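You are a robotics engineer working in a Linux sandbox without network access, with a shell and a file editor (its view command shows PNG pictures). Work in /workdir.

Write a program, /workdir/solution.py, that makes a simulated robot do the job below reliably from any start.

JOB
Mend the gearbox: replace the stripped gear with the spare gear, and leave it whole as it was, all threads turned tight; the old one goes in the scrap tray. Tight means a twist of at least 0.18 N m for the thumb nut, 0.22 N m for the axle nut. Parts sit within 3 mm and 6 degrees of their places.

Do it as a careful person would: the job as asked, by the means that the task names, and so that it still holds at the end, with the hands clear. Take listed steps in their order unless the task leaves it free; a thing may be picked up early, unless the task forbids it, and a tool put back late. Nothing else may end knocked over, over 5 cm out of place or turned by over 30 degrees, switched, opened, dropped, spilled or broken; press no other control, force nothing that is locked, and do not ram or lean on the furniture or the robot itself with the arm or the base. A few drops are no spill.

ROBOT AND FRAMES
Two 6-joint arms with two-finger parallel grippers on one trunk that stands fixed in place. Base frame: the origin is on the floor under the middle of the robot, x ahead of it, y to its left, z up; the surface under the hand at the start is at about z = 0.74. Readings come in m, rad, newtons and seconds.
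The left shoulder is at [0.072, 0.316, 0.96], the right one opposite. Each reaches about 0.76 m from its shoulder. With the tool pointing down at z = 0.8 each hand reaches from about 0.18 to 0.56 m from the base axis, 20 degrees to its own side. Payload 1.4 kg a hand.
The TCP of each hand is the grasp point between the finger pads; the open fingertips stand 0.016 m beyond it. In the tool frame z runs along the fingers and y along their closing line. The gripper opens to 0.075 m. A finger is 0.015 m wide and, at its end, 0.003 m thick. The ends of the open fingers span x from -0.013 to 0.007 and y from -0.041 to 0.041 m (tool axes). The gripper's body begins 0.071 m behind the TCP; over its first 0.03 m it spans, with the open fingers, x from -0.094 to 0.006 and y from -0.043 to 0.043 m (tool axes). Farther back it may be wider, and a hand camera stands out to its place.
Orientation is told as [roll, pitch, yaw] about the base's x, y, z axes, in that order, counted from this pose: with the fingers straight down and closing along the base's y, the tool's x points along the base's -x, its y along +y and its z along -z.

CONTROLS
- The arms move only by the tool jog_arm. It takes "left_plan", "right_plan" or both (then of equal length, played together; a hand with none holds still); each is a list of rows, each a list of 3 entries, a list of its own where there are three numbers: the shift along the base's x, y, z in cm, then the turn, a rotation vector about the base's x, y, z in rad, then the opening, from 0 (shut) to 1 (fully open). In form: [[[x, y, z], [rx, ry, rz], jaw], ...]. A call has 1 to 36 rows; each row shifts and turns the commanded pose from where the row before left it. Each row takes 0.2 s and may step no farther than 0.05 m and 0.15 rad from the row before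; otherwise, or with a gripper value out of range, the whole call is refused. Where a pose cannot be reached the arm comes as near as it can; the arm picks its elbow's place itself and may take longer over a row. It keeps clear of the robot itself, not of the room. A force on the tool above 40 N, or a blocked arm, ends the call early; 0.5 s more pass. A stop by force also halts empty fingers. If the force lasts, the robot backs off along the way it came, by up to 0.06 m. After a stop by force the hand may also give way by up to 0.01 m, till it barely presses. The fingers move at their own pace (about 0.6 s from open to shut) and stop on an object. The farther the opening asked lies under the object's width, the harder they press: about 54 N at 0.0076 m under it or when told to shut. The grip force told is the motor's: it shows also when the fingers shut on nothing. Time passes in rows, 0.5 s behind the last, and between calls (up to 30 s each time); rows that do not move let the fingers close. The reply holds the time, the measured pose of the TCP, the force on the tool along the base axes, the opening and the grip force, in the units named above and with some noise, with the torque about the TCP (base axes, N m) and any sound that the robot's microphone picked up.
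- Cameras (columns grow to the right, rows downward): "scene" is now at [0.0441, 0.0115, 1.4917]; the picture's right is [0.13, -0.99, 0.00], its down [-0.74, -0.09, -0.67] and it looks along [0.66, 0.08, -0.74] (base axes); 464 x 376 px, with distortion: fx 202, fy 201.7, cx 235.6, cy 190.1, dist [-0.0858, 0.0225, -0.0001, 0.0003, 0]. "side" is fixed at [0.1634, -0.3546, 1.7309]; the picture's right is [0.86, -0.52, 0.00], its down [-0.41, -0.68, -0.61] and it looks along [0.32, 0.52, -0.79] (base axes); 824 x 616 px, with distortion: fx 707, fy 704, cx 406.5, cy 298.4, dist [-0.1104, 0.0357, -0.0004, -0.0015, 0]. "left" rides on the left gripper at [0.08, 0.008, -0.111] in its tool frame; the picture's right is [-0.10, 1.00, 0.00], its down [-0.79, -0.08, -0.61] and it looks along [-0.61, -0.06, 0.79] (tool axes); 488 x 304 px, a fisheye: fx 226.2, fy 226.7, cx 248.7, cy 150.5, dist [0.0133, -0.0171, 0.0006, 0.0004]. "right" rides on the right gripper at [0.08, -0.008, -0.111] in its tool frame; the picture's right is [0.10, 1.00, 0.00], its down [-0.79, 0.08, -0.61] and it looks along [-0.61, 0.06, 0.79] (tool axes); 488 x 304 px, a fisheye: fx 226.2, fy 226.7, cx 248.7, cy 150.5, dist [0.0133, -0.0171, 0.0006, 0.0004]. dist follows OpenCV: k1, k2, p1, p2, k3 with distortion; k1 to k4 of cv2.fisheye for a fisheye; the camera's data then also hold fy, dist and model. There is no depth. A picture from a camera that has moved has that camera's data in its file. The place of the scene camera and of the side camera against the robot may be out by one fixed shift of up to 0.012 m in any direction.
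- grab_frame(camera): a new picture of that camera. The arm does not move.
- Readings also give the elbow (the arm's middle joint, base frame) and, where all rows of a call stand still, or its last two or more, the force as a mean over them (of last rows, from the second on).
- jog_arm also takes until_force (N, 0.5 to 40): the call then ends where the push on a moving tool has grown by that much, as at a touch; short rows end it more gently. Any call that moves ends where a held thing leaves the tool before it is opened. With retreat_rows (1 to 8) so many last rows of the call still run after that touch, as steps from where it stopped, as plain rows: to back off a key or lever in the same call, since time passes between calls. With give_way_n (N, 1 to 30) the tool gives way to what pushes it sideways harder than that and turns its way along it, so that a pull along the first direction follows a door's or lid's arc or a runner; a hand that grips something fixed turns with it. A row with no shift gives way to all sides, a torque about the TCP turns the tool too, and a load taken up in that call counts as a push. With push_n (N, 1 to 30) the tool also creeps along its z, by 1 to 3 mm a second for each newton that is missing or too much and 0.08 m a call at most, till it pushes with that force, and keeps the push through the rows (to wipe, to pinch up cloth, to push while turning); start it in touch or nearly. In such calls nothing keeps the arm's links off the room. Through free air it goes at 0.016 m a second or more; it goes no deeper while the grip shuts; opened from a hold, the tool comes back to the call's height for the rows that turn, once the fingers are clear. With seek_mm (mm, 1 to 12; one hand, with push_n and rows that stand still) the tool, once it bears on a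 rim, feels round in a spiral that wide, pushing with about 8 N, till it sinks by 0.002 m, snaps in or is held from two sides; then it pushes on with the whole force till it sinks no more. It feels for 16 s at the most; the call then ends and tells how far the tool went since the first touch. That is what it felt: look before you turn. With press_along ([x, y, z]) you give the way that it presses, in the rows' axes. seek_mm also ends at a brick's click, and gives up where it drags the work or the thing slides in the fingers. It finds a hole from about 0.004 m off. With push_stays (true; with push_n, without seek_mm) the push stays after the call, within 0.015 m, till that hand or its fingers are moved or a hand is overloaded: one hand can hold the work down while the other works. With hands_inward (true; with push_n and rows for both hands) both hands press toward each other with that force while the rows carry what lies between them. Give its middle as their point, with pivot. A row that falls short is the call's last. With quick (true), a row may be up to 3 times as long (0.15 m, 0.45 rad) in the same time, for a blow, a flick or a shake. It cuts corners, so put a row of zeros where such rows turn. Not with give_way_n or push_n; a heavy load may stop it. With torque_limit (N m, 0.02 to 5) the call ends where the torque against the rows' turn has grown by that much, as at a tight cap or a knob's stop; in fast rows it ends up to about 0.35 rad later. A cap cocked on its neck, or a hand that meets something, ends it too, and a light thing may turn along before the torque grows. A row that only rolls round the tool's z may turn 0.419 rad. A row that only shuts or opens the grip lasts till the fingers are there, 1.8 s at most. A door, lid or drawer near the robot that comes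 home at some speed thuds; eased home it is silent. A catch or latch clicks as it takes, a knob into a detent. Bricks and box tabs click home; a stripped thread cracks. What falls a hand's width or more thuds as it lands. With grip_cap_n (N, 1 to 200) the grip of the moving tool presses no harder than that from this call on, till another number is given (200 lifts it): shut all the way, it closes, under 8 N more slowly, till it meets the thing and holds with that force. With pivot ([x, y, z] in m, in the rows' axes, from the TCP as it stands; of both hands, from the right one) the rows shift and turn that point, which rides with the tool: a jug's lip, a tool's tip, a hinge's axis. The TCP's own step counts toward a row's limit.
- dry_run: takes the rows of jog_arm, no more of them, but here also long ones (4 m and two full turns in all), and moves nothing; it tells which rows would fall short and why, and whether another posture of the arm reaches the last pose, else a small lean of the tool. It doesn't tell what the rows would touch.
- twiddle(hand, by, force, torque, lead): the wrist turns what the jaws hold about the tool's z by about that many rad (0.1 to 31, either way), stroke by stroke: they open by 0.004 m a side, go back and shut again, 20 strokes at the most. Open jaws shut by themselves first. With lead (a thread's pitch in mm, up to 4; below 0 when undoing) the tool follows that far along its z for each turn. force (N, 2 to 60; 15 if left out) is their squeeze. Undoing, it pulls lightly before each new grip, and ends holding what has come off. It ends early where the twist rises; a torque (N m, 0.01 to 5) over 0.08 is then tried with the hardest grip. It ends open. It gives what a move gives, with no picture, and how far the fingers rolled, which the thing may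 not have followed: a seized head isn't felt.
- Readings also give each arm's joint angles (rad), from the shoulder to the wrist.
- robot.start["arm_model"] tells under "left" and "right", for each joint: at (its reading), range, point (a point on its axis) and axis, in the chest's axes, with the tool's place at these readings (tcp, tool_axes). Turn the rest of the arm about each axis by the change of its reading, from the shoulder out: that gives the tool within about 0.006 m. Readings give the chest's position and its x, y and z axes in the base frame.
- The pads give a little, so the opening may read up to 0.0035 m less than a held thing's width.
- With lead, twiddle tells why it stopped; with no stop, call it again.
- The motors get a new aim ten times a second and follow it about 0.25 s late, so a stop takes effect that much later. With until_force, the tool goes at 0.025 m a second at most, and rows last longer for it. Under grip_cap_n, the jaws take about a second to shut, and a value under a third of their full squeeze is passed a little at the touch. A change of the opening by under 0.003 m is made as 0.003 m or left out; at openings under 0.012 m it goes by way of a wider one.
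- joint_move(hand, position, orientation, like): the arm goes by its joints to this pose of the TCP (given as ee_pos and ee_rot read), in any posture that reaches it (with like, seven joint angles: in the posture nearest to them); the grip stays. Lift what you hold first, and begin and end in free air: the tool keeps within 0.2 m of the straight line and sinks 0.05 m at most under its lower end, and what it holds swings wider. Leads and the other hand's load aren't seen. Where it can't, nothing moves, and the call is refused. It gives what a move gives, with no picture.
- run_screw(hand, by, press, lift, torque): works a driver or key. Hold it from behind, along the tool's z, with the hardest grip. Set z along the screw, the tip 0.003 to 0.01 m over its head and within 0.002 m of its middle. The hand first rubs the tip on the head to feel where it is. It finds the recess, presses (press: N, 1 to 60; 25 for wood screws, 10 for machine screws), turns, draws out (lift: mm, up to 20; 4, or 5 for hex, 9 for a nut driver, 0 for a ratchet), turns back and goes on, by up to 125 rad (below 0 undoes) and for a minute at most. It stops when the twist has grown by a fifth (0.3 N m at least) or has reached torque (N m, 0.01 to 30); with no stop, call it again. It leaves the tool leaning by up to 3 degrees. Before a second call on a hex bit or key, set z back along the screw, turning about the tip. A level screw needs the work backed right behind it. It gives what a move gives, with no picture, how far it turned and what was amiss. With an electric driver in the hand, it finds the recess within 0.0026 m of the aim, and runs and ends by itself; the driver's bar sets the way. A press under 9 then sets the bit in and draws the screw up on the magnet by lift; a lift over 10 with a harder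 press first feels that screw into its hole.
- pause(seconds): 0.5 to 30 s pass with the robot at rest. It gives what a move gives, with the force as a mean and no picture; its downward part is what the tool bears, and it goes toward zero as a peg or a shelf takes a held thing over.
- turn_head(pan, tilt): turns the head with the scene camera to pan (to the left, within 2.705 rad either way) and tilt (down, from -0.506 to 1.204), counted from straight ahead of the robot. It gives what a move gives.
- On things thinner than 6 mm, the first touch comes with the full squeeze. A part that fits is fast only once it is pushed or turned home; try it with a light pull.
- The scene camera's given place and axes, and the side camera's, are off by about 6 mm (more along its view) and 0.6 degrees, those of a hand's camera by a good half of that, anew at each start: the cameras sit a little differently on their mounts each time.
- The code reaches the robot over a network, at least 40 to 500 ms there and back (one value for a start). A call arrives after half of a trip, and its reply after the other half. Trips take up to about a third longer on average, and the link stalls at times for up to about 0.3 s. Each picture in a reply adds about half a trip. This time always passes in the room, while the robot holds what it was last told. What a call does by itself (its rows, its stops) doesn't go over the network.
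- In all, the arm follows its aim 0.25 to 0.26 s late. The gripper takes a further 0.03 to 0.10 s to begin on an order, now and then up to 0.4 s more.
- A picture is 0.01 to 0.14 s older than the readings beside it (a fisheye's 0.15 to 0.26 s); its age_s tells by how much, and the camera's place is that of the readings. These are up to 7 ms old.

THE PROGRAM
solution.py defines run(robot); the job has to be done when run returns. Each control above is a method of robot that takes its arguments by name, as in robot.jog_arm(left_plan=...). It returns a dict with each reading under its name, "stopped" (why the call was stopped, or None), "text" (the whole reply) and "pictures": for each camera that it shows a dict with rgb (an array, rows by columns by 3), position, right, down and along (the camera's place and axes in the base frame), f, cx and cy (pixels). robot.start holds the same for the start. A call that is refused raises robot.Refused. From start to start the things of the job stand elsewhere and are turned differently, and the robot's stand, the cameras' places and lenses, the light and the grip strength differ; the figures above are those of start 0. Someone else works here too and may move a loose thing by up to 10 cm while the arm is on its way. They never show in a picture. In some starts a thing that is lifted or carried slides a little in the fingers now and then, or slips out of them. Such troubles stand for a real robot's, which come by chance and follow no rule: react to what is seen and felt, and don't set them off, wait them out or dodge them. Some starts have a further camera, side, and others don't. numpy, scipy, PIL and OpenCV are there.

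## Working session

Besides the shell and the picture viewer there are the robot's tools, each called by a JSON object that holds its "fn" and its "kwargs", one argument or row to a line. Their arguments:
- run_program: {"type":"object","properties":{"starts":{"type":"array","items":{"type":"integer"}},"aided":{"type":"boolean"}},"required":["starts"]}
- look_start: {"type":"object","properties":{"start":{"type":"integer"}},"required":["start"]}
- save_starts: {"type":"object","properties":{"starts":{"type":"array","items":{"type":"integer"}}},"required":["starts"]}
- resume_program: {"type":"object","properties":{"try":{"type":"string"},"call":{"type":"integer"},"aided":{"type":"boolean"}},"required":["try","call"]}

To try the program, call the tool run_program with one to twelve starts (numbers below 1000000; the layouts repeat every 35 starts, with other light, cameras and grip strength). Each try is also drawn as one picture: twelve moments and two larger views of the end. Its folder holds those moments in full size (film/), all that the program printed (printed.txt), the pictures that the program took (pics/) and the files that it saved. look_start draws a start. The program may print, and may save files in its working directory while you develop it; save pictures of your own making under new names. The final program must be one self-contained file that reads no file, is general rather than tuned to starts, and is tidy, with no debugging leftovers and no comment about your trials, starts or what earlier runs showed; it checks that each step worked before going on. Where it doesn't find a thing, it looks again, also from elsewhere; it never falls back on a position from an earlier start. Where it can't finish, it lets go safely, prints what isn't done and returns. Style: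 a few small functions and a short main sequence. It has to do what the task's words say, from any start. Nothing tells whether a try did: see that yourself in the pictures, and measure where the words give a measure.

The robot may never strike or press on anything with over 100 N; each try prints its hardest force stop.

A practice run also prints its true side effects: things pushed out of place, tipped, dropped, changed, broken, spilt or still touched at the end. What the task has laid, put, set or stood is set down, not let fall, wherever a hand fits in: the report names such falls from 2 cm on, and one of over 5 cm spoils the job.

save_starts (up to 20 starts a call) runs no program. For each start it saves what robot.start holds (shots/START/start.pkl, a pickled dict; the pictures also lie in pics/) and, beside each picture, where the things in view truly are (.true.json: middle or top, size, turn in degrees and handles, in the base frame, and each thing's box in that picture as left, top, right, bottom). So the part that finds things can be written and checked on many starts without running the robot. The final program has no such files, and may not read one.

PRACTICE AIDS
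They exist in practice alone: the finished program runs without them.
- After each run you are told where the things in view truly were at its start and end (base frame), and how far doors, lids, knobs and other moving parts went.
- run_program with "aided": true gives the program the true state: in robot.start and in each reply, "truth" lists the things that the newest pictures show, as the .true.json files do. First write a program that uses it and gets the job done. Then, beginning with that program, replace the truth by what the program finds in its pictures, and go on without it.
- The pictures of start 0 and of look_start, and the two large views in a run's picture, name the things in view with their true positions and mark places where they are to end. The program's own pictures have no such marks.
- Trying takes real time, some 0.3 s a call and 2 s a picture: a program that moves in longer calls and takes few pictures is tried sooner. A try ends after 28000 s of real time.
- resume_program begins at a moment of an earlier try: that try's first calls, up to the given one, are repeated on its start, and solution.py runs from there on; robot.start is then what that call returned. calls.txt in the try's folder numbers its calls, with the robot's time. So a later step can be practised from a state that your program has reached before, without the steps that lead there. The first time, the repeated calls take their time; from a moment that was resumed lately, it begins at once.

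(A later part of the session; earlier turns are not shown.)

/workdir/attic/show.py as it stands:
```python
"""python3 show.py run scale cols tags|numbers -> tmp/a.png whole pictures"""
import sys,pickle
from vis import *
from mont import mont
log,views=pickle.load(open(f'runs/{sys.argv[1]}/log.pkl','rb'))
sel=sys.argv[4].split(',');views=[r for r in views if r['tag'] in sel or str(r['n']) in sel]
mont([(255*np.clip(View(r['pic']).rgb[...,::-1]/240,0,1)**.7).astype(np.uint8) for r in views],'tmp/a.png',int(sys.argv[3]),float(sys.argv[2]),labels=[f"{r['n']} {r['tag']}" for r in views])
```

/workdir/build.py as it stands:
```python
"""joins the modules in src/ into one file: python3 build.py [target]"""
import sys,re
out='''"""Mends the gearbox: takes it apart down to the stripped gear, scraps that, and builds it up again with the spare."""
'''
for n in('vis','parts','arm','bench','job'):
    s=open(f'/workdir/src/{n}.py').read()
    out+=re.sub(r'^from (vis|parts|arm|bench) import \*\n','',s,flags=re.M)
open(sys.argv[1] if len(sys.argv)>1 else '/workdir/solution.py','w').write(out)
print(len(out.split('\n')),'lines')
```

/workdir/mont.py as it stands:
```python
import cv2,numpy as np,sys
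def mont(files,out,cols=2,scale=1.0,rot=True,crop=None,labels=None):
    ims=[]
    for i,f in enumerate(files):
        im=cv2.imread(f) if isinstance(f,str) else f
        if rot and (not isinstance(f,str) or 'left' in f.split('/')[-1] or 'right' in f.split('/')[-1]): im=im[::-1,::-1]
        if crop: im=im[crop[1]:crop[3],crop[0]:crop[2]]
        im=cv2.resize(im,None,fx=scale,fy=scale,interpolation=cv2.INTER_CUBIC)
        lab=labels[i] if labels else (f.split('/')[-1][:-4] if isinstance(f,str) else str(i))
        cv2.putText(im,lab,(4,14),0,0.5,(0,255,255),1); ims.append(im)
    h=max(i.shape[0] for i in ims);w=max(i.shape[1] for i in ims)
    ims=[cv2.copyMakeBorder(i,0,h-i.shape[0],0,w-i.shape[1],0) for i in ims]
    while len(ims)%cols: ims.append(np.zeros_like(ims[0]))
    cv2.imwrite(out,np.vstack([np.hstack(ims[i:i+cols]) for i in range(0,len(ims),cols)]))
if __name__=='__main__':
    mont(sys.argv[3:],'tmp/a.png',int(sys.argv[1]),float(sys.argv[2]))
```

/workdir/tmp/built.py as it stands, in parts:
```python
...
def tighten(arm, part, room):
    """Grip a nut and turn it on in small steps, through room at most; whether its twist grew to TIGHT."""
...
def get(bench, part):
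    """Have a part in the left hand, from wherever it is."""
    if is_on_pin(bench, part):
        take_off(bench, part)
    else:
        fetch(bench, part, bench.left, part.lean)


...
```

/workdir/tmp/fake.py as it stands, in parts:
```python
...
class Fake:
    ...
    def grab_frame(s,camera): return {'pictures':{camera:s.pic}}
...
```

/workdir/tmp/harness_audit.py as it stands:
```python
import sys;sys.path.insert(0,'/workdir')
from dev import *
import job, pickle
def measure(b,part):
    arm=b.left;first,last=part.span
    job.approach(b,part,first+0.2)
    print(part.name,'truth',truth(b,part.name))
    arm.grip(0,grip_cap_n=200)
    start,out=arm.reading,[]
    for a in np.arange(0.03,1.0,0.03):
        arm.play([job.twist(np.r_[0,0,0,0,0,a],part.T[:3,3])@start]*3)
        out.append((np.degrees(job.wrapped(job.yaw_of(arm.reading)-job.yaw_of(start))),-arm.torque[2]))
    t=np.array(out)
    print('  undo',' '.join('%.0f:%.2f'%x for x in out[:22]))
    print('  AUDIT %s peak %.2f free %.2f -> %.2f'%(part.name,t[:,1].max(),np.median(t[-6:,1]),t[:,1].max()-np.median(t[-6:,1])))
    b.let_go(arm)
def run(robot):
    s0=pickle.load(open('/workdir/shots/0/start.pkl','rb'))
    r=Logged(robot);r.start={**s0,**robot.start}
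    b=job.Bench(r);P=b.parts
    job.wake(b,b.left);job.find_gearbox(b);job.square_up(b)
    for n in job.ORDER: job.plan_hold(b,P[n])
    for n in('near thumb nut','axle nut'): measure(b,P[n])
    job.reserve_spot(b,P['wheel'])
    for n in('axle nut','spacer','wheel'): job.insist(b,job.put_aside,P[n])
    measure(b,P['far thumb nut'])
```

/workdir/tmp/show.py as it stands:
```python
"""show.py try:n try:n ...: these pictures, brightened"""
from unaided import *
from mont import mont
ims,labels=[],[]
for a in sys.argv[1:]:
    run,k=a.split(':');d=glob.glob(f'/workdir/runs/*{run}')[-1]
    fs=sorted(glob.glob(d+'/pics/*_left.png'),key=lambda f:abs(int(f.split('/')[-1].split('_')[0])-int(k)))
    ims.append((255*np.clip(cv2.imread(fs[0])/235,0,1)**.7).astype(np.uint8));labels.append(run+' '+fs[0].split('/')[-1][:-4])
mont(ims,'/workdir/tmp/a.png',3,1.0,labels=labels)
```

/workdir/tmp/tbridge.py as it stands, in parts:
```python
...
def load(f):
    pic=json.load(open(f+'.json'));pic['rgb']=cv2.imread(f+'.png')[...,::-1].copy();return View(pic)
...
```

```bash
cd /workdir/tmp && cat > map.py <<'E'
"""map.py try pic0 pic1: the calls from one picture to another"""
import sys,glob,os
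d=glob.glob(f'/workdir/runs/*{sys.argv[1]}')[-1];calls=[l.split() for l in open(d+'/calls.txt')]
files=sorted(int(os.path.basename(f).split('_')[0]) for f in glob.glob(d+'/pics/*.png'));files=[f for f in files if f>0]
grabs=[int(c[0]) for c in calls if c[3]=='grab_frame'];m=dict(zip(files,grabs));back={g:f for f,g in m.items()}
a,b=m[int(sys.argv[2])],m[int(sys.argv[3])]
print(len(files),len(grabs),' '.join(f"{c[0]}:{c[1]}:{c[3][:5]}"+(f'[pic {back[int(c[0])]}]' if int(c[0]) in back else '') for c in calls[a-1:b]))
for i,c in enumerate(calls[:-1]):
    if c[3]==calls[i+1][3]=='joint_move': print('double',c[0],c[1],'after pic',max(f for f,g in m.items() if g<i+1),end='; ')
print()
E
python3 map.py 050_start221 239 291; python3 map.py 050_start219 142 164; python3 map.py 050_start225 606 611; cat ../runs/050_start225/printed.txt
```

```text
226 226 201:557.6:grab_[pic 239] 202:559.2:jog_a 203:560.6:jog_a 204:568.2:jog_a 205:569.9:jog_a 206:571.2:jog_a 207:572.0:joint 208:573.4:jog_a 209:574.2:joint 210:576.0:jog_a 211:581.2:jog_a 212:582.0:joint 213:582.1:grab_[pic 252] 214:587.9:jog_a 215:588.7:joint 216:588.8:grab_[pic 255] 217:591.6:jog_a 218:595.8:jog_a 219:596.5:joint 220:597.7:jog_a 221:598.5:joint 222:600.3:jog_a 223:603.1:jog_a 224:603.9:joint 225:604.0:grab_[pic 265] 226:609.9:jog_a 227:610.7:joint 228:610.8:grab_[pic 268] 229:613.6:jog_a 230:615.0:jog_a 231:619.6:jog_a 232:620.4:joint 233:621.7:jog_a 234:622.5:joint 235:624.4:jog_a 236:627.2:jog_a 237:628.0:joint 238:628.2:grab_[pic 278] 239:634.0:jog_a 240:634.8:joint 241:634.9:grab_[pic 282] 242:637.7:jog_a 243:645.5:jog_a 244:647.3:jog_a 245:648.7:jog_a 246:650.4:jog_a 247:656.9:jog_a 248:658.3:jog_a 249:659.1:joint 250:659.1:grab_[pic 291]
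double 533 1259.8 after pic 580; double 667 1506.8 after pic 714; double 1077 2364.2 after pic 1134; double 1240 2760.8 after pic 1304; 
223 223 112:308.6:grab_[pic 142] 113:311.9:jog_a 114:313.3:jog_a 115:314.7:jog_a 116:315.9:jog_a 117:317.1:jog_a 118:317.9:joint 119:318.7:joint 120:320.8:jog_a 121:322.2:jog_a 122:323.0:joint 123:323.0:grab_[pic 154] 124:326.0:jog_a 125:327.2:jog_a 126:329.5:jog_a 127:329.8:dry_r 128:329.9:dry_r 129:331.5:jog_a 130:337.1:jog_a 131:338.5:jog_a 132:339.3:joint 133:339.4:grab_[pic 164]
double 118 317.9 after pic 142; double 528 1195.4 after pic 578; double 1224 2671.3 after pic 1293; 
185 185 552:1270.2:grab_[pic 606] 553:1271.2:dry_r 554:1275.0:jog_a 555:1276.6:jog_a 556:1277.3:joint 557:1277.4:grab_[pic 611]
double 447 1080.5 after pic 494; double 448 1081.2 after pic 494; double 449 1082.0 after pic 494; double 490 1163.9 after pic 538; double 1066 2468.2 after pic 1132; 
Trouble: something is in the way of the fingers.
```

```bash
cd /workdir && cat > tmp/probe.py <<'E'
"""practice only: prints what the resumed call returned and takes a picture"""
def run(robot):
    print('\n'.join(l for l in robot.start['text'].split('\n') if not l.startswith(('right_','chest','head','right joints'))))
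    robot.grab_frame(camera='left')
E
cp tmp/probe.py solution.py
```

```text
(no output)
```

{"fn": "resume_program", "kwargs": {
  "try": "050_start221",
  "call": 218,
  "aided": true
}}

```text
start 221: the program ran to its end; ended at 596 s after 1 calls; force stops 0; side effects: drive nut1 is still touched; picture: runs/051_start221/film.png
truly, at the start (base frame, m): spare gear middle [0.403, 0.156, 0.754], turned -5.0 degrees; output gear middle [0.507, 0.25, 0.827], turned -90.0 degrees; drive wheel middle [0.507, 0.25, 0.854], turned -90.0 degrees; bearing bridge middle [0.507, 0.217, 0.809], turned -90.0 degrees; spacer middle [0.507, 0.25, 0.877], turned -90.0 degrees; thumb nut middle [0.507, 0.298, 0.821], turned -90.0 degrees; thumb nut middle [0.507, 0.137, 0.821], turned -90.0 degrees; axle nut middle [0.507, 0.25, 0.891], turned -90.0 degrees; stripped gear middle [0.507, 0.207, 0.786], turned -90.0 degrees; scrap tray top [0.603, -0.067, 0.744], turned -38.0 degrees; scrap tray middle [0.603, -0.067, 0.754], turned -38.0 degrees
truly, at the end (base frame, m): spare gear middle [0.403, 0.156, 0.754], turned -5.0 degrees; output gear middle [0.507, 0.25, 0.827], turned -90.0 degrees; drive wheel middle [0.483, 0.421, 0.758], turned 15.0 degrees; bearing bridge middle [0.507, 0.217, 0.809], turned -90.0 degrees; spacer middle [0.38, 0.46, 0.744], turned 178.0 degrees; thumb nut middle [0.507, 0.298, 0.821], turned -90.0 degrees; thumb nut middle [0.507, 0.137, 0.827], turned 29.0 degrees; axle nut middle [0.317, 0.165, 0.749], turned 142.0 degrees; stripped gear middle [0.507, 0.207, 0.786], turned -90.0 degrees; scrap tray top [0.603, -0.067, 0.744], turned -38.0 degrees; scrap tray middle [0.603, -0.067, 0.754], turned -38.0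 degrees; leaflet middle [0.893, 0.045, 0.873], turned -91.0 degrees
time_s: 595.8
left_ee_pos: [0.5227, 0.127, 0.8454]
left_ee_rot: [-0.035, -0.267, -0.234]
left_wrist_force: [-2.2, 0.5, 0.3]
left_torque: [-0.03, -0.01, -0.09]
left_width: 0.0
left_gripper_force: 30.6
left_joint angles: [0.347, 0.878, 0.0, 1.093, 0.902, 1.566, 0.11]
left_elbow: [0.2701, 0.2238, 1.129]
left joints allow a turn about the tool's z of: [2.269, -1.92]
stopped in row 17 (left hand): the held thing left the tool; the commanded pose is now the measured one
```

{"fn": "resume_program", "kwargs": {
  "try": "050_start221",
  "call": 217,
  "aided": true
}}

```text
start 221: the program ran to its end; ended at 592 s after 1 calls; force stops 0; side effects: none; picture: runs/052_start221/film.png
truly, at the start (base frame, m): spare gear middle [0.403, 0.156, 0.754], turned -5.0 degrees; output gear middle [0.507, 0.25, 0.827], turned -90.0 degrees; drive wheel middle [0.507, 0.25, 0.854], turned -90.0 degrees; bearing bridge middle [0.507, 0.217, 0.809], turned -90.0 degrees; spacer middle [0.507, 0.25, 0.877], turned -90.0 degrees; thumb nut middle [0.507, 0.298, 0.821], turned -90.0 degrees; thumb nut middle [0.507, 0.137, 0.821], turned -90.0 degrees; axle nut middle [0.507, 0.25, 0.891], turned -90.0 degrees; stripped gear middle [0.507, 0.207, 0.786], turned -90.0 degrees; scrap tray top [0.603, -0.067, 0.744], turned -38.0 degrees; scrap tray middle [0.603, -0.067, 0.754], turned -38.0 degrees
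truly, at the end (base frame, m): spare gear middle [0.403, 0.156, 0.754], turned -5.0 degrees; output gear middle [0.507, 0.25, 0.827], turned -90.0 degrees; drive wheel middle [0.483, 0.421, 0.758], turned 15.0 degrees; bearing bridge middle [0.507, 0.217, 0.809], turned -90.0 degrees; spacer middle [0.38, 0.46, 0.744], turned 178.0 degrees; thumb nut middle [0.507, 0.298, 0.821], turned -90.0 degrees; thumb nut middle [0.507, 0.137, 0.827], turned 32.0 degrees; axle nut middle [0.317, 0.165, 0.749], turned 142.0 degrees; stripped gear middle [0.507, 0.207, 0.786], turned -90.0 degrees; scrap tray top [0.603, -0.067, 0.744], turned -38.0 degrees; scrap tray middle [0.603, -0.067, 0.754], turned -38.0 degrees; leaflet middle [0.893, 0.045, 0.873], turned -91.0 degrees
time_s: 591.6
left_ee_pos: [0.5085, 0.1344, 0.8417]
left_ee_rot: [0.03, -0.197, -1.768]
left_wrist_force: [-0.4, -0.2, 1.6]
left_mean force: [0.24, 0.41, 0.83]
left_torque: [0.08, 0.05, 0.0]
left_width: 0.0409
left_gripper_force: 0.0
left_joint angles: [0.377, 0.869, 0.0, 1.115, 1.093, 1.382, -1.382]
left_elbow: [0.2662, 0.218, 1.1298]
left joints allow a turn about the tool's z of: [0.524, -3.491]
```

{"fn": "resume_program", "kwargs": {
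  "try": "050_start221",
  "call": 203,
  "aided": true
}}

```text
start 221: the program ran to its end; ended at 561 s after 1 calls; force stops 0; side effects: none; picture: runs/053_start221/film.png
truly, at the start (base frame, m): spare gear middle [0.403, 0.156, 0.754], turned -5.0 degrees; output gear middle [0.507, 0.25, 0.827], turned -90.0 degrees; drive wheel middle [0.507, 0.25, 0.854], turned -90.0 degrees; bearing bridge middle [0.507, 0.217, 0.809], turned -90.0 degrees; spacer middle [0.507, 0.25, 0.877], turned -90.0 degrees; thumb nut middle [0.507, 0.298, 0.821], turned -90.0 degrees; thumb nut middle [0.507, 0.137, 0.821], turned -90.0 degrees; axle nut middle [0.507, 0.25, 0.891], turned -90.0 degrees; stripped gear middle [0.507, 0.207, 0.786], turned -90.0 degrees; scrap tray top [0.603, -0.067, 0.744], turned -38.0 degrees; scrap tray middle [0.603, -0.067, 0.754], turned -38.0 degrees
truly, at the end (base frame, m): spare gear middle [0.403, 0.156, 0.754], turned -5.0 degrees; output gear middle [0.507, 0.25, 0.827], turned -90.0 degrees; drive wheel middle [0.483, 0.421, 0.758], turned 15.0 degrees; bearing bridge middle [0.507, 0.217, 0.809], turned -90.0 degrees; spacer middle [0.38, 0.46, 0.744], turned 178.0 degrees; thumb nut middle [0.507, 0.298, 0.821], turned -90.0 degrees; thumb nut middle [0.507, 0.137, 0.827], turned -163.0 degrees; axle nut middle [0.317, 0.165, 0.749], turned 142.0 degrees; stripped gear middle [0.507, 0.207, 0.786], turned -90.0 degrees; scrap tray top [0.603, -0.067, 0.744], turned -38.0 degrees; scrap tray middle [0.603, -0.067, 0.754], turned -38.0 degrees; leaflet middle [0.893, 0.045, 0.873], turned -91.0 degrees
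time_s: 560.6
left_ee_pos: [0.5061, 0.1341, 0.8438]
left_ee_rot: [0.018, -0.187, -1.764]
left_wrist_force: [-2.4, 0.6, 0.0]
left_mean force: [-1.79, 1.23, -0.89]
left_torque: [0.04, -0.05, -0.03]
left_width: 0.0409
left_gripper_force: 0.0
left_joint angles: [0.382, 0.874, 0.0, 1.098, 1.119, 1.391, -1.375]
left_elbow: [0.2662, 0.217, 1.1288]
left joints allow a turn about the tool's z of: [0.524, -3.491]
```

{"fn": "resume_program", "kwargs": {
  "try": "050_start219",
  "call": 116,
  "aided": true
}}

```text
start 219: the program ran to its end; ended at 316 s after 1 calls; force stops 0; side effects: drive wheel is still touched; picture: runs/054_start219/film.png
truly, at the start (base frame, m): spare gear middle [0.685, 0.093, 0.754], turned 82.0 degrees; output gear middle [0.507, 0.15, 0.827], turned -90.0 degrees; drive wheel middle [0.507, 0.15, 0.854], turned -90.0 degrees; bearing bridge middle [0.507, 0.117, 0.809], turned -90.0 degrees; spacer middle [0.507, 0.15, 0.877], turned -90.0 degrees; thumb nut middle [0.507, 0.037, 0.821], turned -90.0 degrees; axle nut middle [0.507, 0.15, 0.891], turned -90.0 degrees; stripped gear middle [0.507, 0.107, 0.786], turned -90.0 degrees; scrap tray top [0.491, -0.151, 0.744], turned -175.0 degrees; scrap tray middle [0.491, -0.151, 0.754], turned -175.0 degrees
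truly, at the end (base frame, m): spare gear middle [0.685, 0.093, 0.754], turned 82.0 degrees; output gear middle [0.507, 0.15, 0.827], turned -90.0 degrees; drive wheel middle [0.507, 0.15, 0.854], turned -90.0 degrees; bearing bridge middle [0.507, 0.117, 0.809], turned -90.0 degrees; spacer middle [0.507, 0.15, 0.877], turned -90.0 degrees; thumb nut middle [0.507, 0.037, 0.821], turned -90.0 degrees; axle nut middle [0.36, 0.126, 0.749], turned -178.0 degrees; stripped gear middle [0.507, 0.107, 0.786], turned -90.0 degrees; scrap tray top [0.491, -0.151, 0.744], turned -175.0 degrees; scrap tray middle [0.491, -0.151, 0.754], turned -175.0 degrees; leaflet middle [0.895, -0.072, 0.873], turned -88.0 degrees
time_s: 315.9
left_ee_pos: [0.5089, 0.149, 0.8887]
left_ee_rot: [-0.016, 0.017, 1.461]
left_wrist_force: [5.8, -1.9, 0.0]
left_mean force: [4.81, -1.2, 0.1]
left_torque: [-0.02, 0.06, -0.02]
left_width: 0.0367
left_gripper_force: 55.8
left_joint angles: [0.227, 0.805, 0.0, 1.066, 1.253, 1.555, 1.688]
left_elbow: [0.265, 0.2531, 1.1432]
left joints allow a turn about the tool's z of: [1.222, -0.349]
```

{"fn": "resume_program", "kwargs": {
  "try": "050_start225",
  "call": 445,
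  "aided": true
}}

```text
start 225: the program ran to its end; ended at 1078 s after 1 calls; force stops 0; side effects: drive gear worn is still touched; picture: runs/055_start225/film.png
truly, at the start (base frame, m): spare gear middle [0.599, 0.049, 0.754], turned 1.0 degrees; output gear middle [0.457, 0.25, 0.827], turned -90.0 degrees; drive wheel middle [0.457, 0.25, 0.854], turned -90.0 degrees; bearing bridge middle [0.457, 0.217, 0.809], turned -90.0 degrees; spacer middle [0.457, 0.25, 0.877], turned -90.0 degrees; thumb nut middle [0.457, 0.298, 0.821], turned -90.0 degrees; thumb nut middle [0.457, 0.137, 0.821], turned -90.0 degrees; axle nut middle [0.457, 0.25, 0.891], turned -90.0 degrees; stripped gear middle [0.457, 0.207, 0.786], turned -90.0 degrees; scrap tray top [0.48, -0.238, 0.744], turned -60.0 degrees; scrap tray middle [0.48, -0.238, 0.754], turned -60.0 degrees
truly, at the end (base frame, m): spare gear middle [0.599, 0.049, 0.754], turned 1.0 degrees; output gear middle [0.278, 0.182, 0.779], turned -168.0 degrees; drive wheel middle [0.462, 0.423, 0.758], turned 16.0 degrees; bearing bridge middle [0.338, 0.383, 0.745], turned 102.0 degrees; spacer middle [0.277, 0.282, 0.744], turned -128.0 degrees; thumb nut middle [0.542, 0.301, 0.747], turned -42.0 degrees; thumb nut middle [0.54, 0.22, 0.747], turned -156.0 degrees; axle nut middle [0.341, 0.141, 0.749], turned 110.0 degrees; stripped gear middle [0.383, 0.066, 0.755], turned -72.0 degrees; scrap tray top [0.48, -0.238, 0.744], turned -60.0 degrees; scrap tray middle [0.48, -0.238, 0.754], turned -60.0 degrees; leaflet middle [0.827, 0.115, 0.873], turned -94.0 degrees
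time_s: 1077.5
left_ee_pos: [0.3025, 0.3134, 0.9514]
left_ee_rot: [0.005, -0.042, -0.017]
left_wrist_force: [-0.5, 0.0, -1.0]
left_mean force: [-0.13, 0.07, -0.28]
left_torque: [0.02, 0.02, 0.0]
left_width: 0.0452
left_gripper_force: 0.0
left_joint angles: [-0.044, 0.023, 0.0, 1.909, 1.166, 1.573, -0.059]
left_elbow: [0.086, 0.3009, 1.2241]
```

```bash
cd /workdir && python3 build.py && cmp solution.py attic/solution_050.py && echo "restored"; ls runs/05[1-5]*/pics | head -40; cd tmp; python3 map.py 050_start225 482 551; ls ../runs/050_start225/pics | grep png | awk -F_ '$1>480 && $1<552' | tr '\n' ' '
```

```text
1926 lines
restored
runs/051_start221/pics:
259_left.json
259_left.png

runs/052_start221/pics:
258_left.json
258_left.png

runs/053_start221/pics:
243_left.json
243_left.png

runs/054_start219/pics:
148_left.json
148_left.png

runs/055_start225/pics:
499_left.json
499_left.png
185 185 431:1044.1:grab_[pic 482] 432:1048.2:jog_a 433:1049.0:joint 434:1050.1:jog_a 435:1052.3:jog_a 436:1054.3:jog_a 437:1059.3:jog_a 438:1060.1:joint 439:1066.3:jog_a 440:1068.5:jog_a 441:1069.3:joint 442:1069.3:grab_[pic 494] 443:1073.2:jog_a 444:1075.4:jog_a 445:1077.5:jog_a 446:1079.7:jog_a 447:1080.5:joint 448:1081.2:joint 449:1082.0:joint 450:1082.8:joint 451:1084.8:jog_a 452:1091.0:jog_a 453:1091.7:joint 454:1091.8:grab_[pic 506] 455:1097.7:jog_a 456:1099.5:jog_a 457:1100.2:joint 458:1100.3:grab_[pic 510] 459:1102.2:jog_a 460:1108.6:jog_a 461:1110.4:jog_a 462:1111.2:joint 463:1111.2:grab_[pic 515] 464:1117.2:jog_a 465:1122.2:jog_a 466:1123.0:joint 467:1129.2:jog_a 468:1131.4:jog_a 469:1132.2:joint 470:1132.3:grab_[pic 522] 471:1136.0:jog_a 472:1137.3:jog_a 473:1138.9:jog_a 474:1140.1:jog_a 475:1142.0:jog_a 476:1143.8:jog_a 477:1148.4:jog_a 478:1149.2:joint 479:1149.2:grab_[pic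 531] 480:1149.8:grab_[pic 533] 481:1152.0:jog_a 482:1153.3:jog_a 483:1154.1:joint 484:1154.2:grab_[pic 537] 485:1154.7:grab_[pic 538] 486:1159.0:jog_a 487:1159.8:joint 488:1161.0:jog_a 489:1163.1:jog_a 490:1163.9:joint 491:1164.7:joint 492:1166.6:jog_a 493:1171.0:jog_a 494:1171.8:joint 495:1172.0:grab_[pic 548] 496:1175.3:jog_a 497:1176.0:joint 498:1176.1:grab_[pic 551]
double 447 1080.5 after pic 494; double 448 1081.2 after pic 494; double 449 1082.0 after pic 494; double 490 1163.9 after pic 538; double 1066 2468.2 after pic 1132; 
482_left.png 494_right.png 506_scene.png 510_left.png 515_left.png 522_right.png 531_right.png 533_right.png 537_right.png 538_right.png 548_scene.png 551_left.png 
```

```bash
cd /workdir && python3 - <<'E'
import cv2,numpy as np
from mont import mont
fs=['runs/053_start221/pics/243_left.png','runs/052_start221/pics/258_left.png','runs/051_start221/pics/259_left.png','runs/054_start219/pics/148_left.png','runs/050_start225/pics/494_right.png','runs/050_start225/pics/522_right.png']
ims=[cv2.resize((255*np.clip(cv2.imread(f)/235,0,1)**.7).astype(np.uint8)[80:260,130:370],None,fx=2,fy=2,interpolation=cv2.INTER_CUBIC) for f in fs]
mont(ims,'/workdir/tmp/a.png',3,1.0,labels=['221 before first slip','221 before regrip','221 after regrip','219 on hub','225 first hover','225 second hover'])
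E
```

```text
(no output)
```

View /workdir/tmp/a.png

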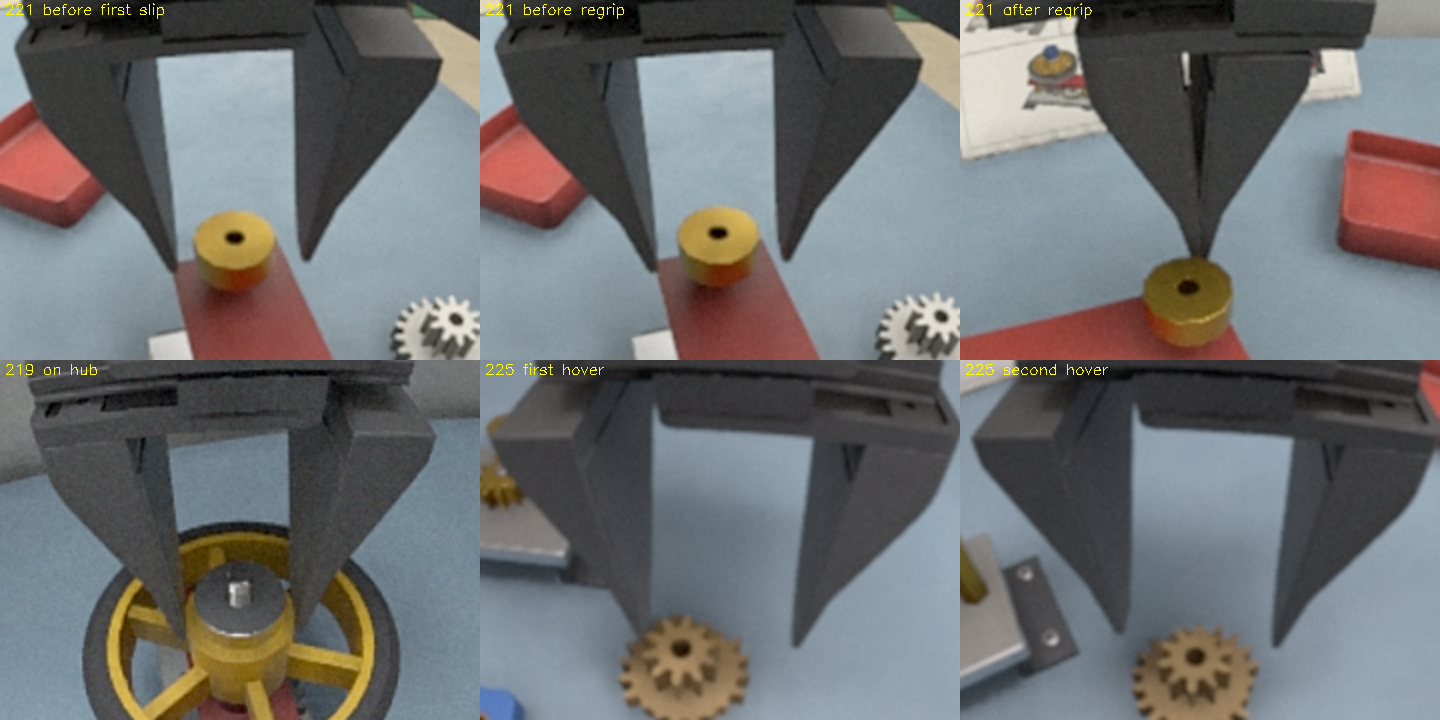

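```bash
cd /workdir && cp tmp/harness_audit.py solution.py; tail -1 runs/050_start221/calls.txt; tail -1 runs/050_start226/calls.txt
```

```text
1244 2769.2 s joint_move
1010 2613.5 s joint_move
```

{"fn": "resume_program", "kwargs": {
  "try": "050_start221",
  "call": 1244,
  "aided": true
}}

```text
start 221: the program ran to its end; ended at 3285 s after 267 calls; force stops 0; side effects: none; picture: runs/056_start221/film.png
truly, at the start (base frame, m): spare gear middle [0.403, 0.156, 0.754], turned -5.0 degrees; output gear middle [0.507, 0.25, 0.827], turned -90.0 degrees; drive wheel middle [0.507, 0.25, 0.854], turned -90.0 degrees; bearing bridge middle [0.507, 0.217, 0.809], turned -90.0 degrees; spacer middle [0.507, 0.25, 0.877], turned -90.0 degrees; thumb nut middle [0.507, 0.298, 0.821], turned -90.0 degrees; thumb nut middle [0.507, 0.137, 0.821], turned -90.0 degrees; axle nut middle [0.507, 0.25, 0.891], turned -90.0 degrees; stripped gear middle [0.507, 0.207, 0.786], turned -90.0 degrees; scrap tray top [0.603, -0.067, 0.744], turned -38.0 degrees; scrap tray middle [0.603, -0.067, 0.754], turned -38.0 degrees
truly, at the end (base frame, m): spare gear middle [0.507, 0.207, 0.786], turned -54.0 degrees; output gear middle [0.507, 0.25, 0.827], turned -149.0 degrees; drive wheel middle [0.482, 0.42, 0.758], turned 16.0 degrees; bearing bridge middle [0.506, 0.218, 0.809], turned -90.0 degrees; spacer middle [0.398, 0.303, 0.744], turned -94.0 degrees; thumb nut middle [0.439, 0.295, 0.747], turned 17.0 degrees; thumb nut middle [0.507, 0.137, 0.822], turned 54.0 degrees; axle nut middle [0.378, 0.226, 0.749], turned -157.0 degrees; stripped gear middle [0.606, -0.068, 0.758], turned -146.0 degrees; scrap tray top [0.603, -0.067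, 0.744], turned -38.0 degrees; scrap tray middle [0.603, -0.067, 0.754], turned -38.0 degrees
near thumb nut truth [(array([432., 296., 747.]), 16.0, 0), (array([507., 137., 821.]), 14.0, 0)]
  undo 0:0.12 0:0.34 2:0.30 4:0.26 6:0.21 8:0.19 10:0.12 12:0.22 13:0.24 14:0.32 15:0.43 17:0.47 18:0.52 20:0.57 22:0.48 24:0.49 26:0.45 27:0.41 29:0.36 31:0.29 33:0.23 36:0.18
  AUDIT near thumb nut peak 0.57 free 0.07 -> 0.50
axle nut truth [(array([507., 250., 891.]), -58.0, 0)]
  undo 0:0.09 0:0.43 1:0.51 4:0.43 6:0.32 8:0.29 10:0.19 12:0.08 14:0.07 16:0.04 17:0.08 19:0.09 21:0.09 23:0.08 24:0.05 26:0.11 28:0.07 30:0.05 31:0.08 33:0.09 35:0.10 37:0.09
  AUDIT axle nut peak 0.51 free 0.07 -> 0.45
far thumb nut truth [(array([439., 295., 747.]), 17.0, 0), (array([507., 137., 822.]), 54.0, 0)]
  undo 0:0.05 1:0.32 3:0.33 4:0.29 6:0.28 8:0.25 10:0.24 11:0.26 13:0.26 15:0.25 17:0.24 18:0.21 20:0.17 22:0.25 24:0.24 25:0.28 27:0.29 29:0.35 30:0.32 32:0.28 34:0.29 36:0.26
  AUDIT far thumb nut peak 0.35 free 0.23 -> 0.11
```

{"fn": "resume_program", "kwargs": {
  "try": "050_start226",
  "call": 1010,
  "aided": true
}}

```text
start 226: the program ran to its end; ended at 3173 s after 263 calls; force stops 0; side effects: none; picture: runs/057_start226/film.png
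truly, at the start (base frame, m): spare gear middle [0.516, -0.016, 0.754], turned 25.0 degrees; output gear middle [0.507, 0.3, 0.827], turned -90.0 degrees; drive wheel middle [0.507, 0.3, 0.854], turned -90.0 degrees; bearing bridge middle [0.507, 0.267, 0.809], turned -90.0 degrees; spacer middle [0.507, 0.3, 0.877], turned -90.0 degrees; thumb nut middle [0.507, 0.187, 0.821], turned -90.0 degrees; axle nut middle [0.507, 0.3, 0.891], turned -90.0 degrees; stripped gear middle [0.507, 0.257, 0.786], turned -90.0 degrees; scrap tray top [0.539, -0.163, 0.744], turned -122.0 degrees; scrap tray middle [0.539, -0.163, 0.754], turned -122.0 degrees
truly, at the end (base frame, m): spare gear middle [0.507, 0.257, 0.786], turned 18.0 degrees; output gear middle [0.507, 0.3, 0.827], turned -90.0 degrees; drive wheel middle [0.483, 0.483, 0.758], turned -6.0 degrees; bearing bridge middle [0.507, 0.267, 0.809], turned -90.0 degrees; spacer middle [0.42, 0.385, 0.744], turned -153.0 degrees; thumb nut middle [0.507, 0.348, 0.822], turned 36.0 degrees; thumb nut middle [0.507, 0.187, 0.822], turned 146.0 degrees; axle nut middle [0.377, 0.305, 0.749], turned 149.0 degrees; stripped gear middle [0.541, -0.16, 0.758], turned -124.0 degrees; scrap tray top [0.539, -0.163, 0.744], turned -122.0 degrees; scrap tray middle [0.539, -0.163, 0.754], turned -122.0 degrees; leaflet middle [0.867, 0.086, 0.873], turned -99.0 degrees
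near thumb nut truth [(array([507., 187., 821.]), 94.0, 0)]
  undo 0:0.10 1:0.28 2:0.33 4:0.43 5:0.48 7:0.44 9:0.39 11:0.36 12:0.37 14:0.31 16:0.29 18:0.24 20:0.16 22:0.19 24:0.14 26:0.14 27:0.14 29:0.13 31:0.11 33:0.12 35:0.09 36:0.09
  AUDIT near thumb nut peak 0.48 free 0.08 -> 0.40
axle nut truth [(array([507., 300., 891.]), 18.0, 0)]
  undo 0:0.18 0:0.36 2:0.50 4:0.40 6:0.35 8:0.26 10:0.19 12:0.14 14:0.06 16:0.05 18:0.09 20:0.10 21:0.09 23:0.09 25:0.06 26:0.07 28:0.06 30:0.05 31:0.07 33:0.12 35:0.06 37:0.04
  AUDIT axle nut peak 0.50 free 0.08 -> 0.42
far thumb nut truth [(array([507., 348., 821.]), -21.0, 0), (array([507., 187., 822.]), 146.0, 0)]
  undo 0:0.12 1:0.23 3:0.21 5:0.14 7:0.13 9:0.13 11:0.10 12:0.10 14:0.12 16:0.06 18:0.10 20:0.05 21:0.11 23:0.06 25:0.09 27:0.09 28:0.07 30:0.06 32:0.05 34:0.07 35:0.07 37:0.07
  AUDIT far thumb nut peak 0.23 free 0.06 -> 0.17
```

```bash
cd /workdir && python3 build.py && cmp solution.py attic/solution_050.py && echo restored
```

```text
1926 lines
restored
```

```bash
cd /workdir
cd tmp; ls ../runs/050_start221/pics | grep png | awk -F_ '$1>1000' | sort -n | tr '\n' ' '; python3 show.py 050_start221:733 050_start221:778 050_start221:1029 050_start221:1043 050_start221:1134 050_start221:1166 050_start221:1191 050_start221:1205 050_start221:1216; grep -h -A2 "truth" ../runs/038*/printed.txt ../runs/039*/printed.txt | cut -c1-330
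```

```text
1001_left.png 1005_left.png 1010_left.png 1015_left.png 1029_left.png 1034_left.png 1043_left.png 1045_left.png 1052_left.png 1058_left.png 1064_left.png 1069_left.png 1075_left.png 1079_left.png 1085_left.png 1090_left.png 1095_left.png 1101_left.png 1107_left.png 1112_left.png 1129_left.png 1134_left.png 1147_left.png 1152_left.png 1158_left.png 1166_left.png 1168_left.png 1178_left.png 1183_left.png 1191_left.png 1193_left.png 1200_left.png 1205_left.png 1216_left.png 1219_left.png 1227_left.png 1234_left.png 1241_left.png 1247_left.png 1255_left.png 1263_left.png 1271_left.png 1278_left.png 1286_left.png 1292_left.png 1296_left.png 1304_left.png near thumb nut truth [(array([457., 187., 821.]), 99.0, 0)]
  undo 0:0.12 1:0.29 3:0.27 5:0.18 6:0.22 8:0.22 10:0.21 11:0.22 13:0.21 15:0.19 17:0.17 18:0.27 19:0.32 21:0.32 23:0.33 25:0.30 27:0.28 28:0.20 30:0.23 32:0.18 34:0.14 36:0.09
  AUDIT near thumb nut peak 0.33 free 0.10 -> 0.24
axle nut truth [(array([457., 300., 891.]), -129.0, 0)]
  undo 0:0.14 0:0.39 1:0.61 3:0.49 5:0.46 7:0.34 10:0.29 12:0.19 14:0.11 16:0.06 18:0.08 20:0.07 21:0.10 23:0.08 25:0.08 26:0.07 28:0.09 30:0.06 32:0.07 33:0.06 35:0.07 37:0.09
  AUDIT axle nut peak 0.61 free 0.08 -> 0.53
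far thumb nut truth [(array([457., 348., 821.]), -32.0, 0), (array([457., 187., 822.]), 146.0, 0)]
  undo 0:0.09 1:0.30 3:0.20 4:0.29 5:0.33 7:0.35 9:0.33 11:0.33 13:0.30 15:0.26 16:0.23 18:0.15 20:0.11 22:0.09 24:0.10 26:0.09 28:0.09 29:0.07 31:0.10 33:0.09 34:0.03 36:0.09
  AUDIT far thumb nut peak 0.35 free 0.07 -> 0.28
```

View /workdir/tmp/a.png

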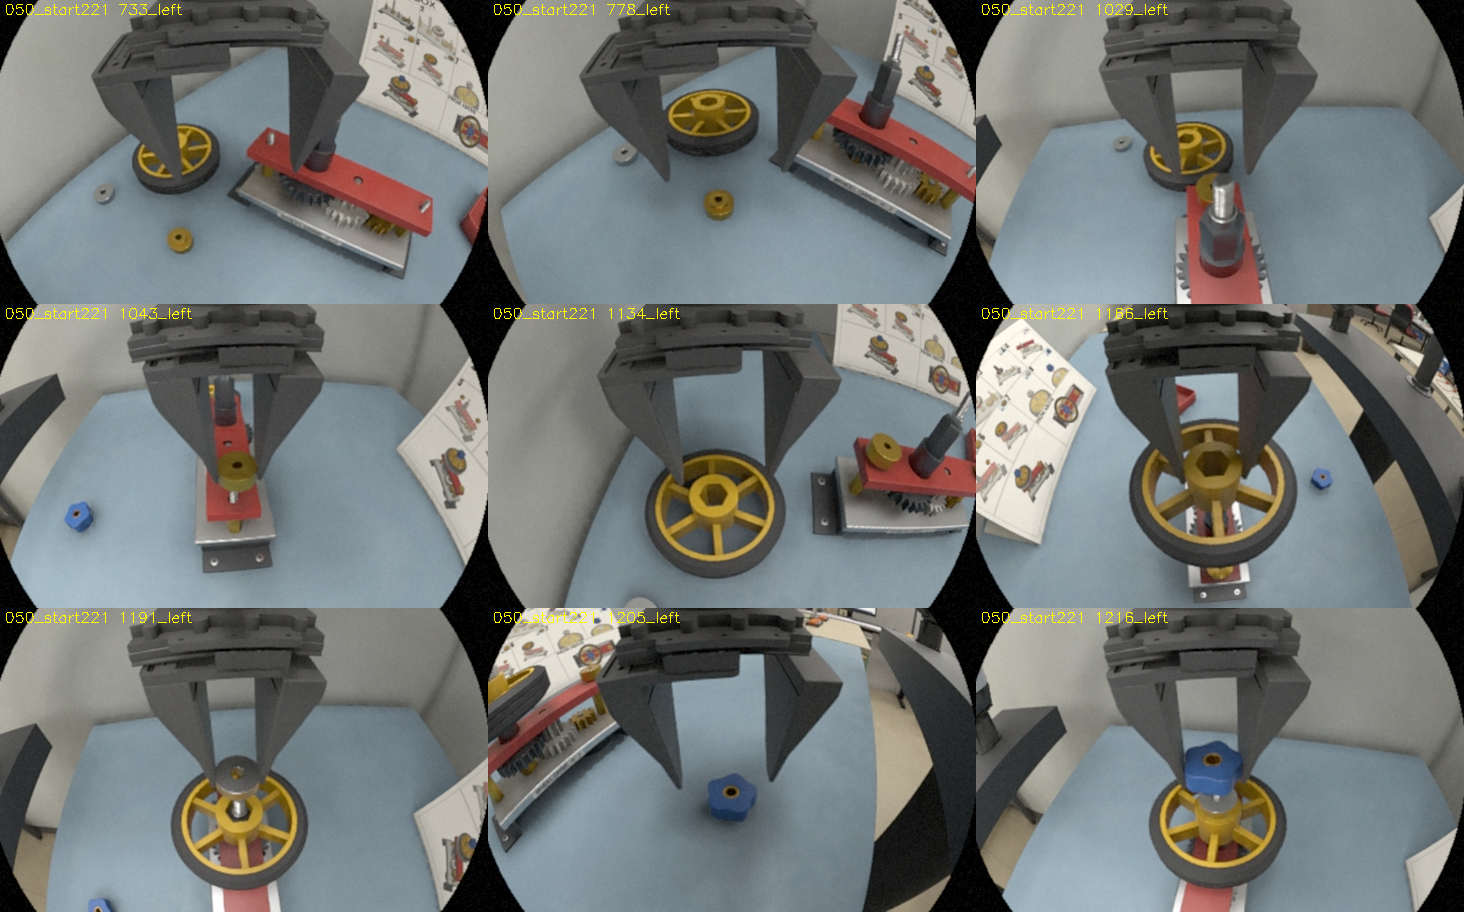

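```bash
cd /workdir && cat > tmp/ttight.py <<'E'
"""the readings of each nut's final tightening, from the logs of aided runs"""
import sys,pickle,glob,numpy as np
def last_tightenings(f):
    L=[pickle.loads(e) for e in pickle.load(open(f,'rb'))[0]];out=[];cur=None
    for n,name,k,r in L:
        plan=k.get('left_plan') if name=='jog_arm' else None
        step=plan is not None and len(plan)==2 and plan[0][2]==0 and -0.075<plan[0][1][2]<-0.045 and len(k)==1
        if step:
            if cur is None: cur=[prev]
            cur.append((n,r))
        elif cur is not None:
            out.append(cur);cur=None
        if 'left_ee_pos' in r: prev=(n,r)
    return L,out
if __name__=='__main__':
  for f in sorted(glob.glob(f'/workdir/runs/{sys.argv[1]}*/log.pkl')):
    L,out=last_tightenings(f)
    for c in out:
        p=c[0][1]['left_ee_pos'];yaw=np.degrees(c[0][1]['left_ee_rot'][2])
        kind='axle' if p[2]>.87 else 'far' if yaw>60 and abs((p[1]*1e3-48+25)%50-25)<6 else 'near'
        if kind in sys.argv[2:]:
            print(f.split('/')[-2][-3:],kind,c[0][0],'g%.0f'%c[0][1]['left_gripper_force'],' '.join('%.0f:%.2f'%(yaw-np.degrees(r['left_ee_rot'][2]),r['left_torque'][2]) for n,r in c),'F',np.round(c[-1][1]['left_wrist_force']).astype(int))
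E
python3 tmp/ttight.py 046 far near | cut -c1-210
```

```text
180 far 675 g58 0:-0.04 2:0.21 4:0.33 6:0.46 8:0.54 F [0 1 0]
180 near 759 g58 0:0.01 1:0.44 4:0.36 7:0.28 10:0.26 12:0.35 14:0.44 17:0.51 20:0.56 F [ 2 -2  0]
181 far 709 g59 0:0.42 2:0.48 5:0.56 F [1 0 1]
181 near 794 g59 0:0.43 2:0.56 5:0.58 F [-2  1  0]
182 far 689 g52 0:0.44 2:0.48 5:0.58 F [0 0 0]
182 near 771 g52 0:-0.03 1:0.40 4:0.27 8:0.21 10:0.18 13:0.29 15:0.43 18:0.48 20:0.49 F [ 2  0 -1]
183 far 746 g56 0:0.46 2:0.55 F [1 0 0]
183 near 841 g56 0:0.06 1:0.43 3:0.49 6:0.53 F [1 0 1]
184 far 1113 g56 0:0.20 3:0.24 5:0.32 7:0.45 10:0.45 F [-3  1 -1]
184 near 1226 g56 0:0.36 3:0.48 5:0.52 F [ 5 -4  4]
185 far 692 g60 0:0.43 2:0.59 4:0.66 F [2 1 1]
185 near 766 g60 0:-0.06 3:0.03 6:0.07 8:0.06 11:0.05 F [-1  0  0]
185 near 779 g60 0:0.49 2:0.52 F [ 0 -1  1]
186 far 934 g51 0:0.35 3:0.40 5:0.42 8:0.49 10:0.58 F [-4 -1  0]
186 near 1027 g51 0:-0.03 1:0.31 4:0.39 6:0.33 10:0.28 13:0.29 15:0.40 18:0.47 20:0.45 F [3 0 2]
187 far 828 g52 0:0.14 2:0.23 4:0.38 7:0.41 9:0.44 12:0.54 15:0.60 F [-2 -1 -3]
187 near 907 g52 0:0.20 3:0.11 6:0.29 8:0.37 10:0.42 13:0.44 15:0.47 18:0.59 F [-1  0  0]
188 far 737 g58 0:0.22 3:0.21 5:0.35 7:0.44 10:0.52 12:0.57 F [-1 -1  0]
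188 near 825 g58 0:0.37 2:0.44 5:0.51 7:0.55 F [ 2 -1  2]
189 far 706 g51 0:0.13 2:0.29 4:0.40 6:0.49 9:0.55 F [-1  0  0]
189 near 789 g51 0:0.03 1:0.41 3:0.52 5:0.54 F [-1  0  0]
190 far 822 g56 0:0.34 2:0.47 5:0.43 8:0.35 12:0.29 15:0.30 17:0.29 19:0.48 22:0.51 F [-2 -1 -1]
190 near 950 g56 0:0.04 1:0.45 3:0.45 F [0 0 1]
191 far 754 g50 0:0.34 2:0.45 5:0.51 F [-1  0  1]
191 near 851 g49 0:-0.02 2:0.17 5:0.19 7:0.24 11:0.16 13:0.21 16:0.30 19:0.31 21:0.34 24:0.40 26:0.48 29:0.52 F [ 0  0 -2]
```

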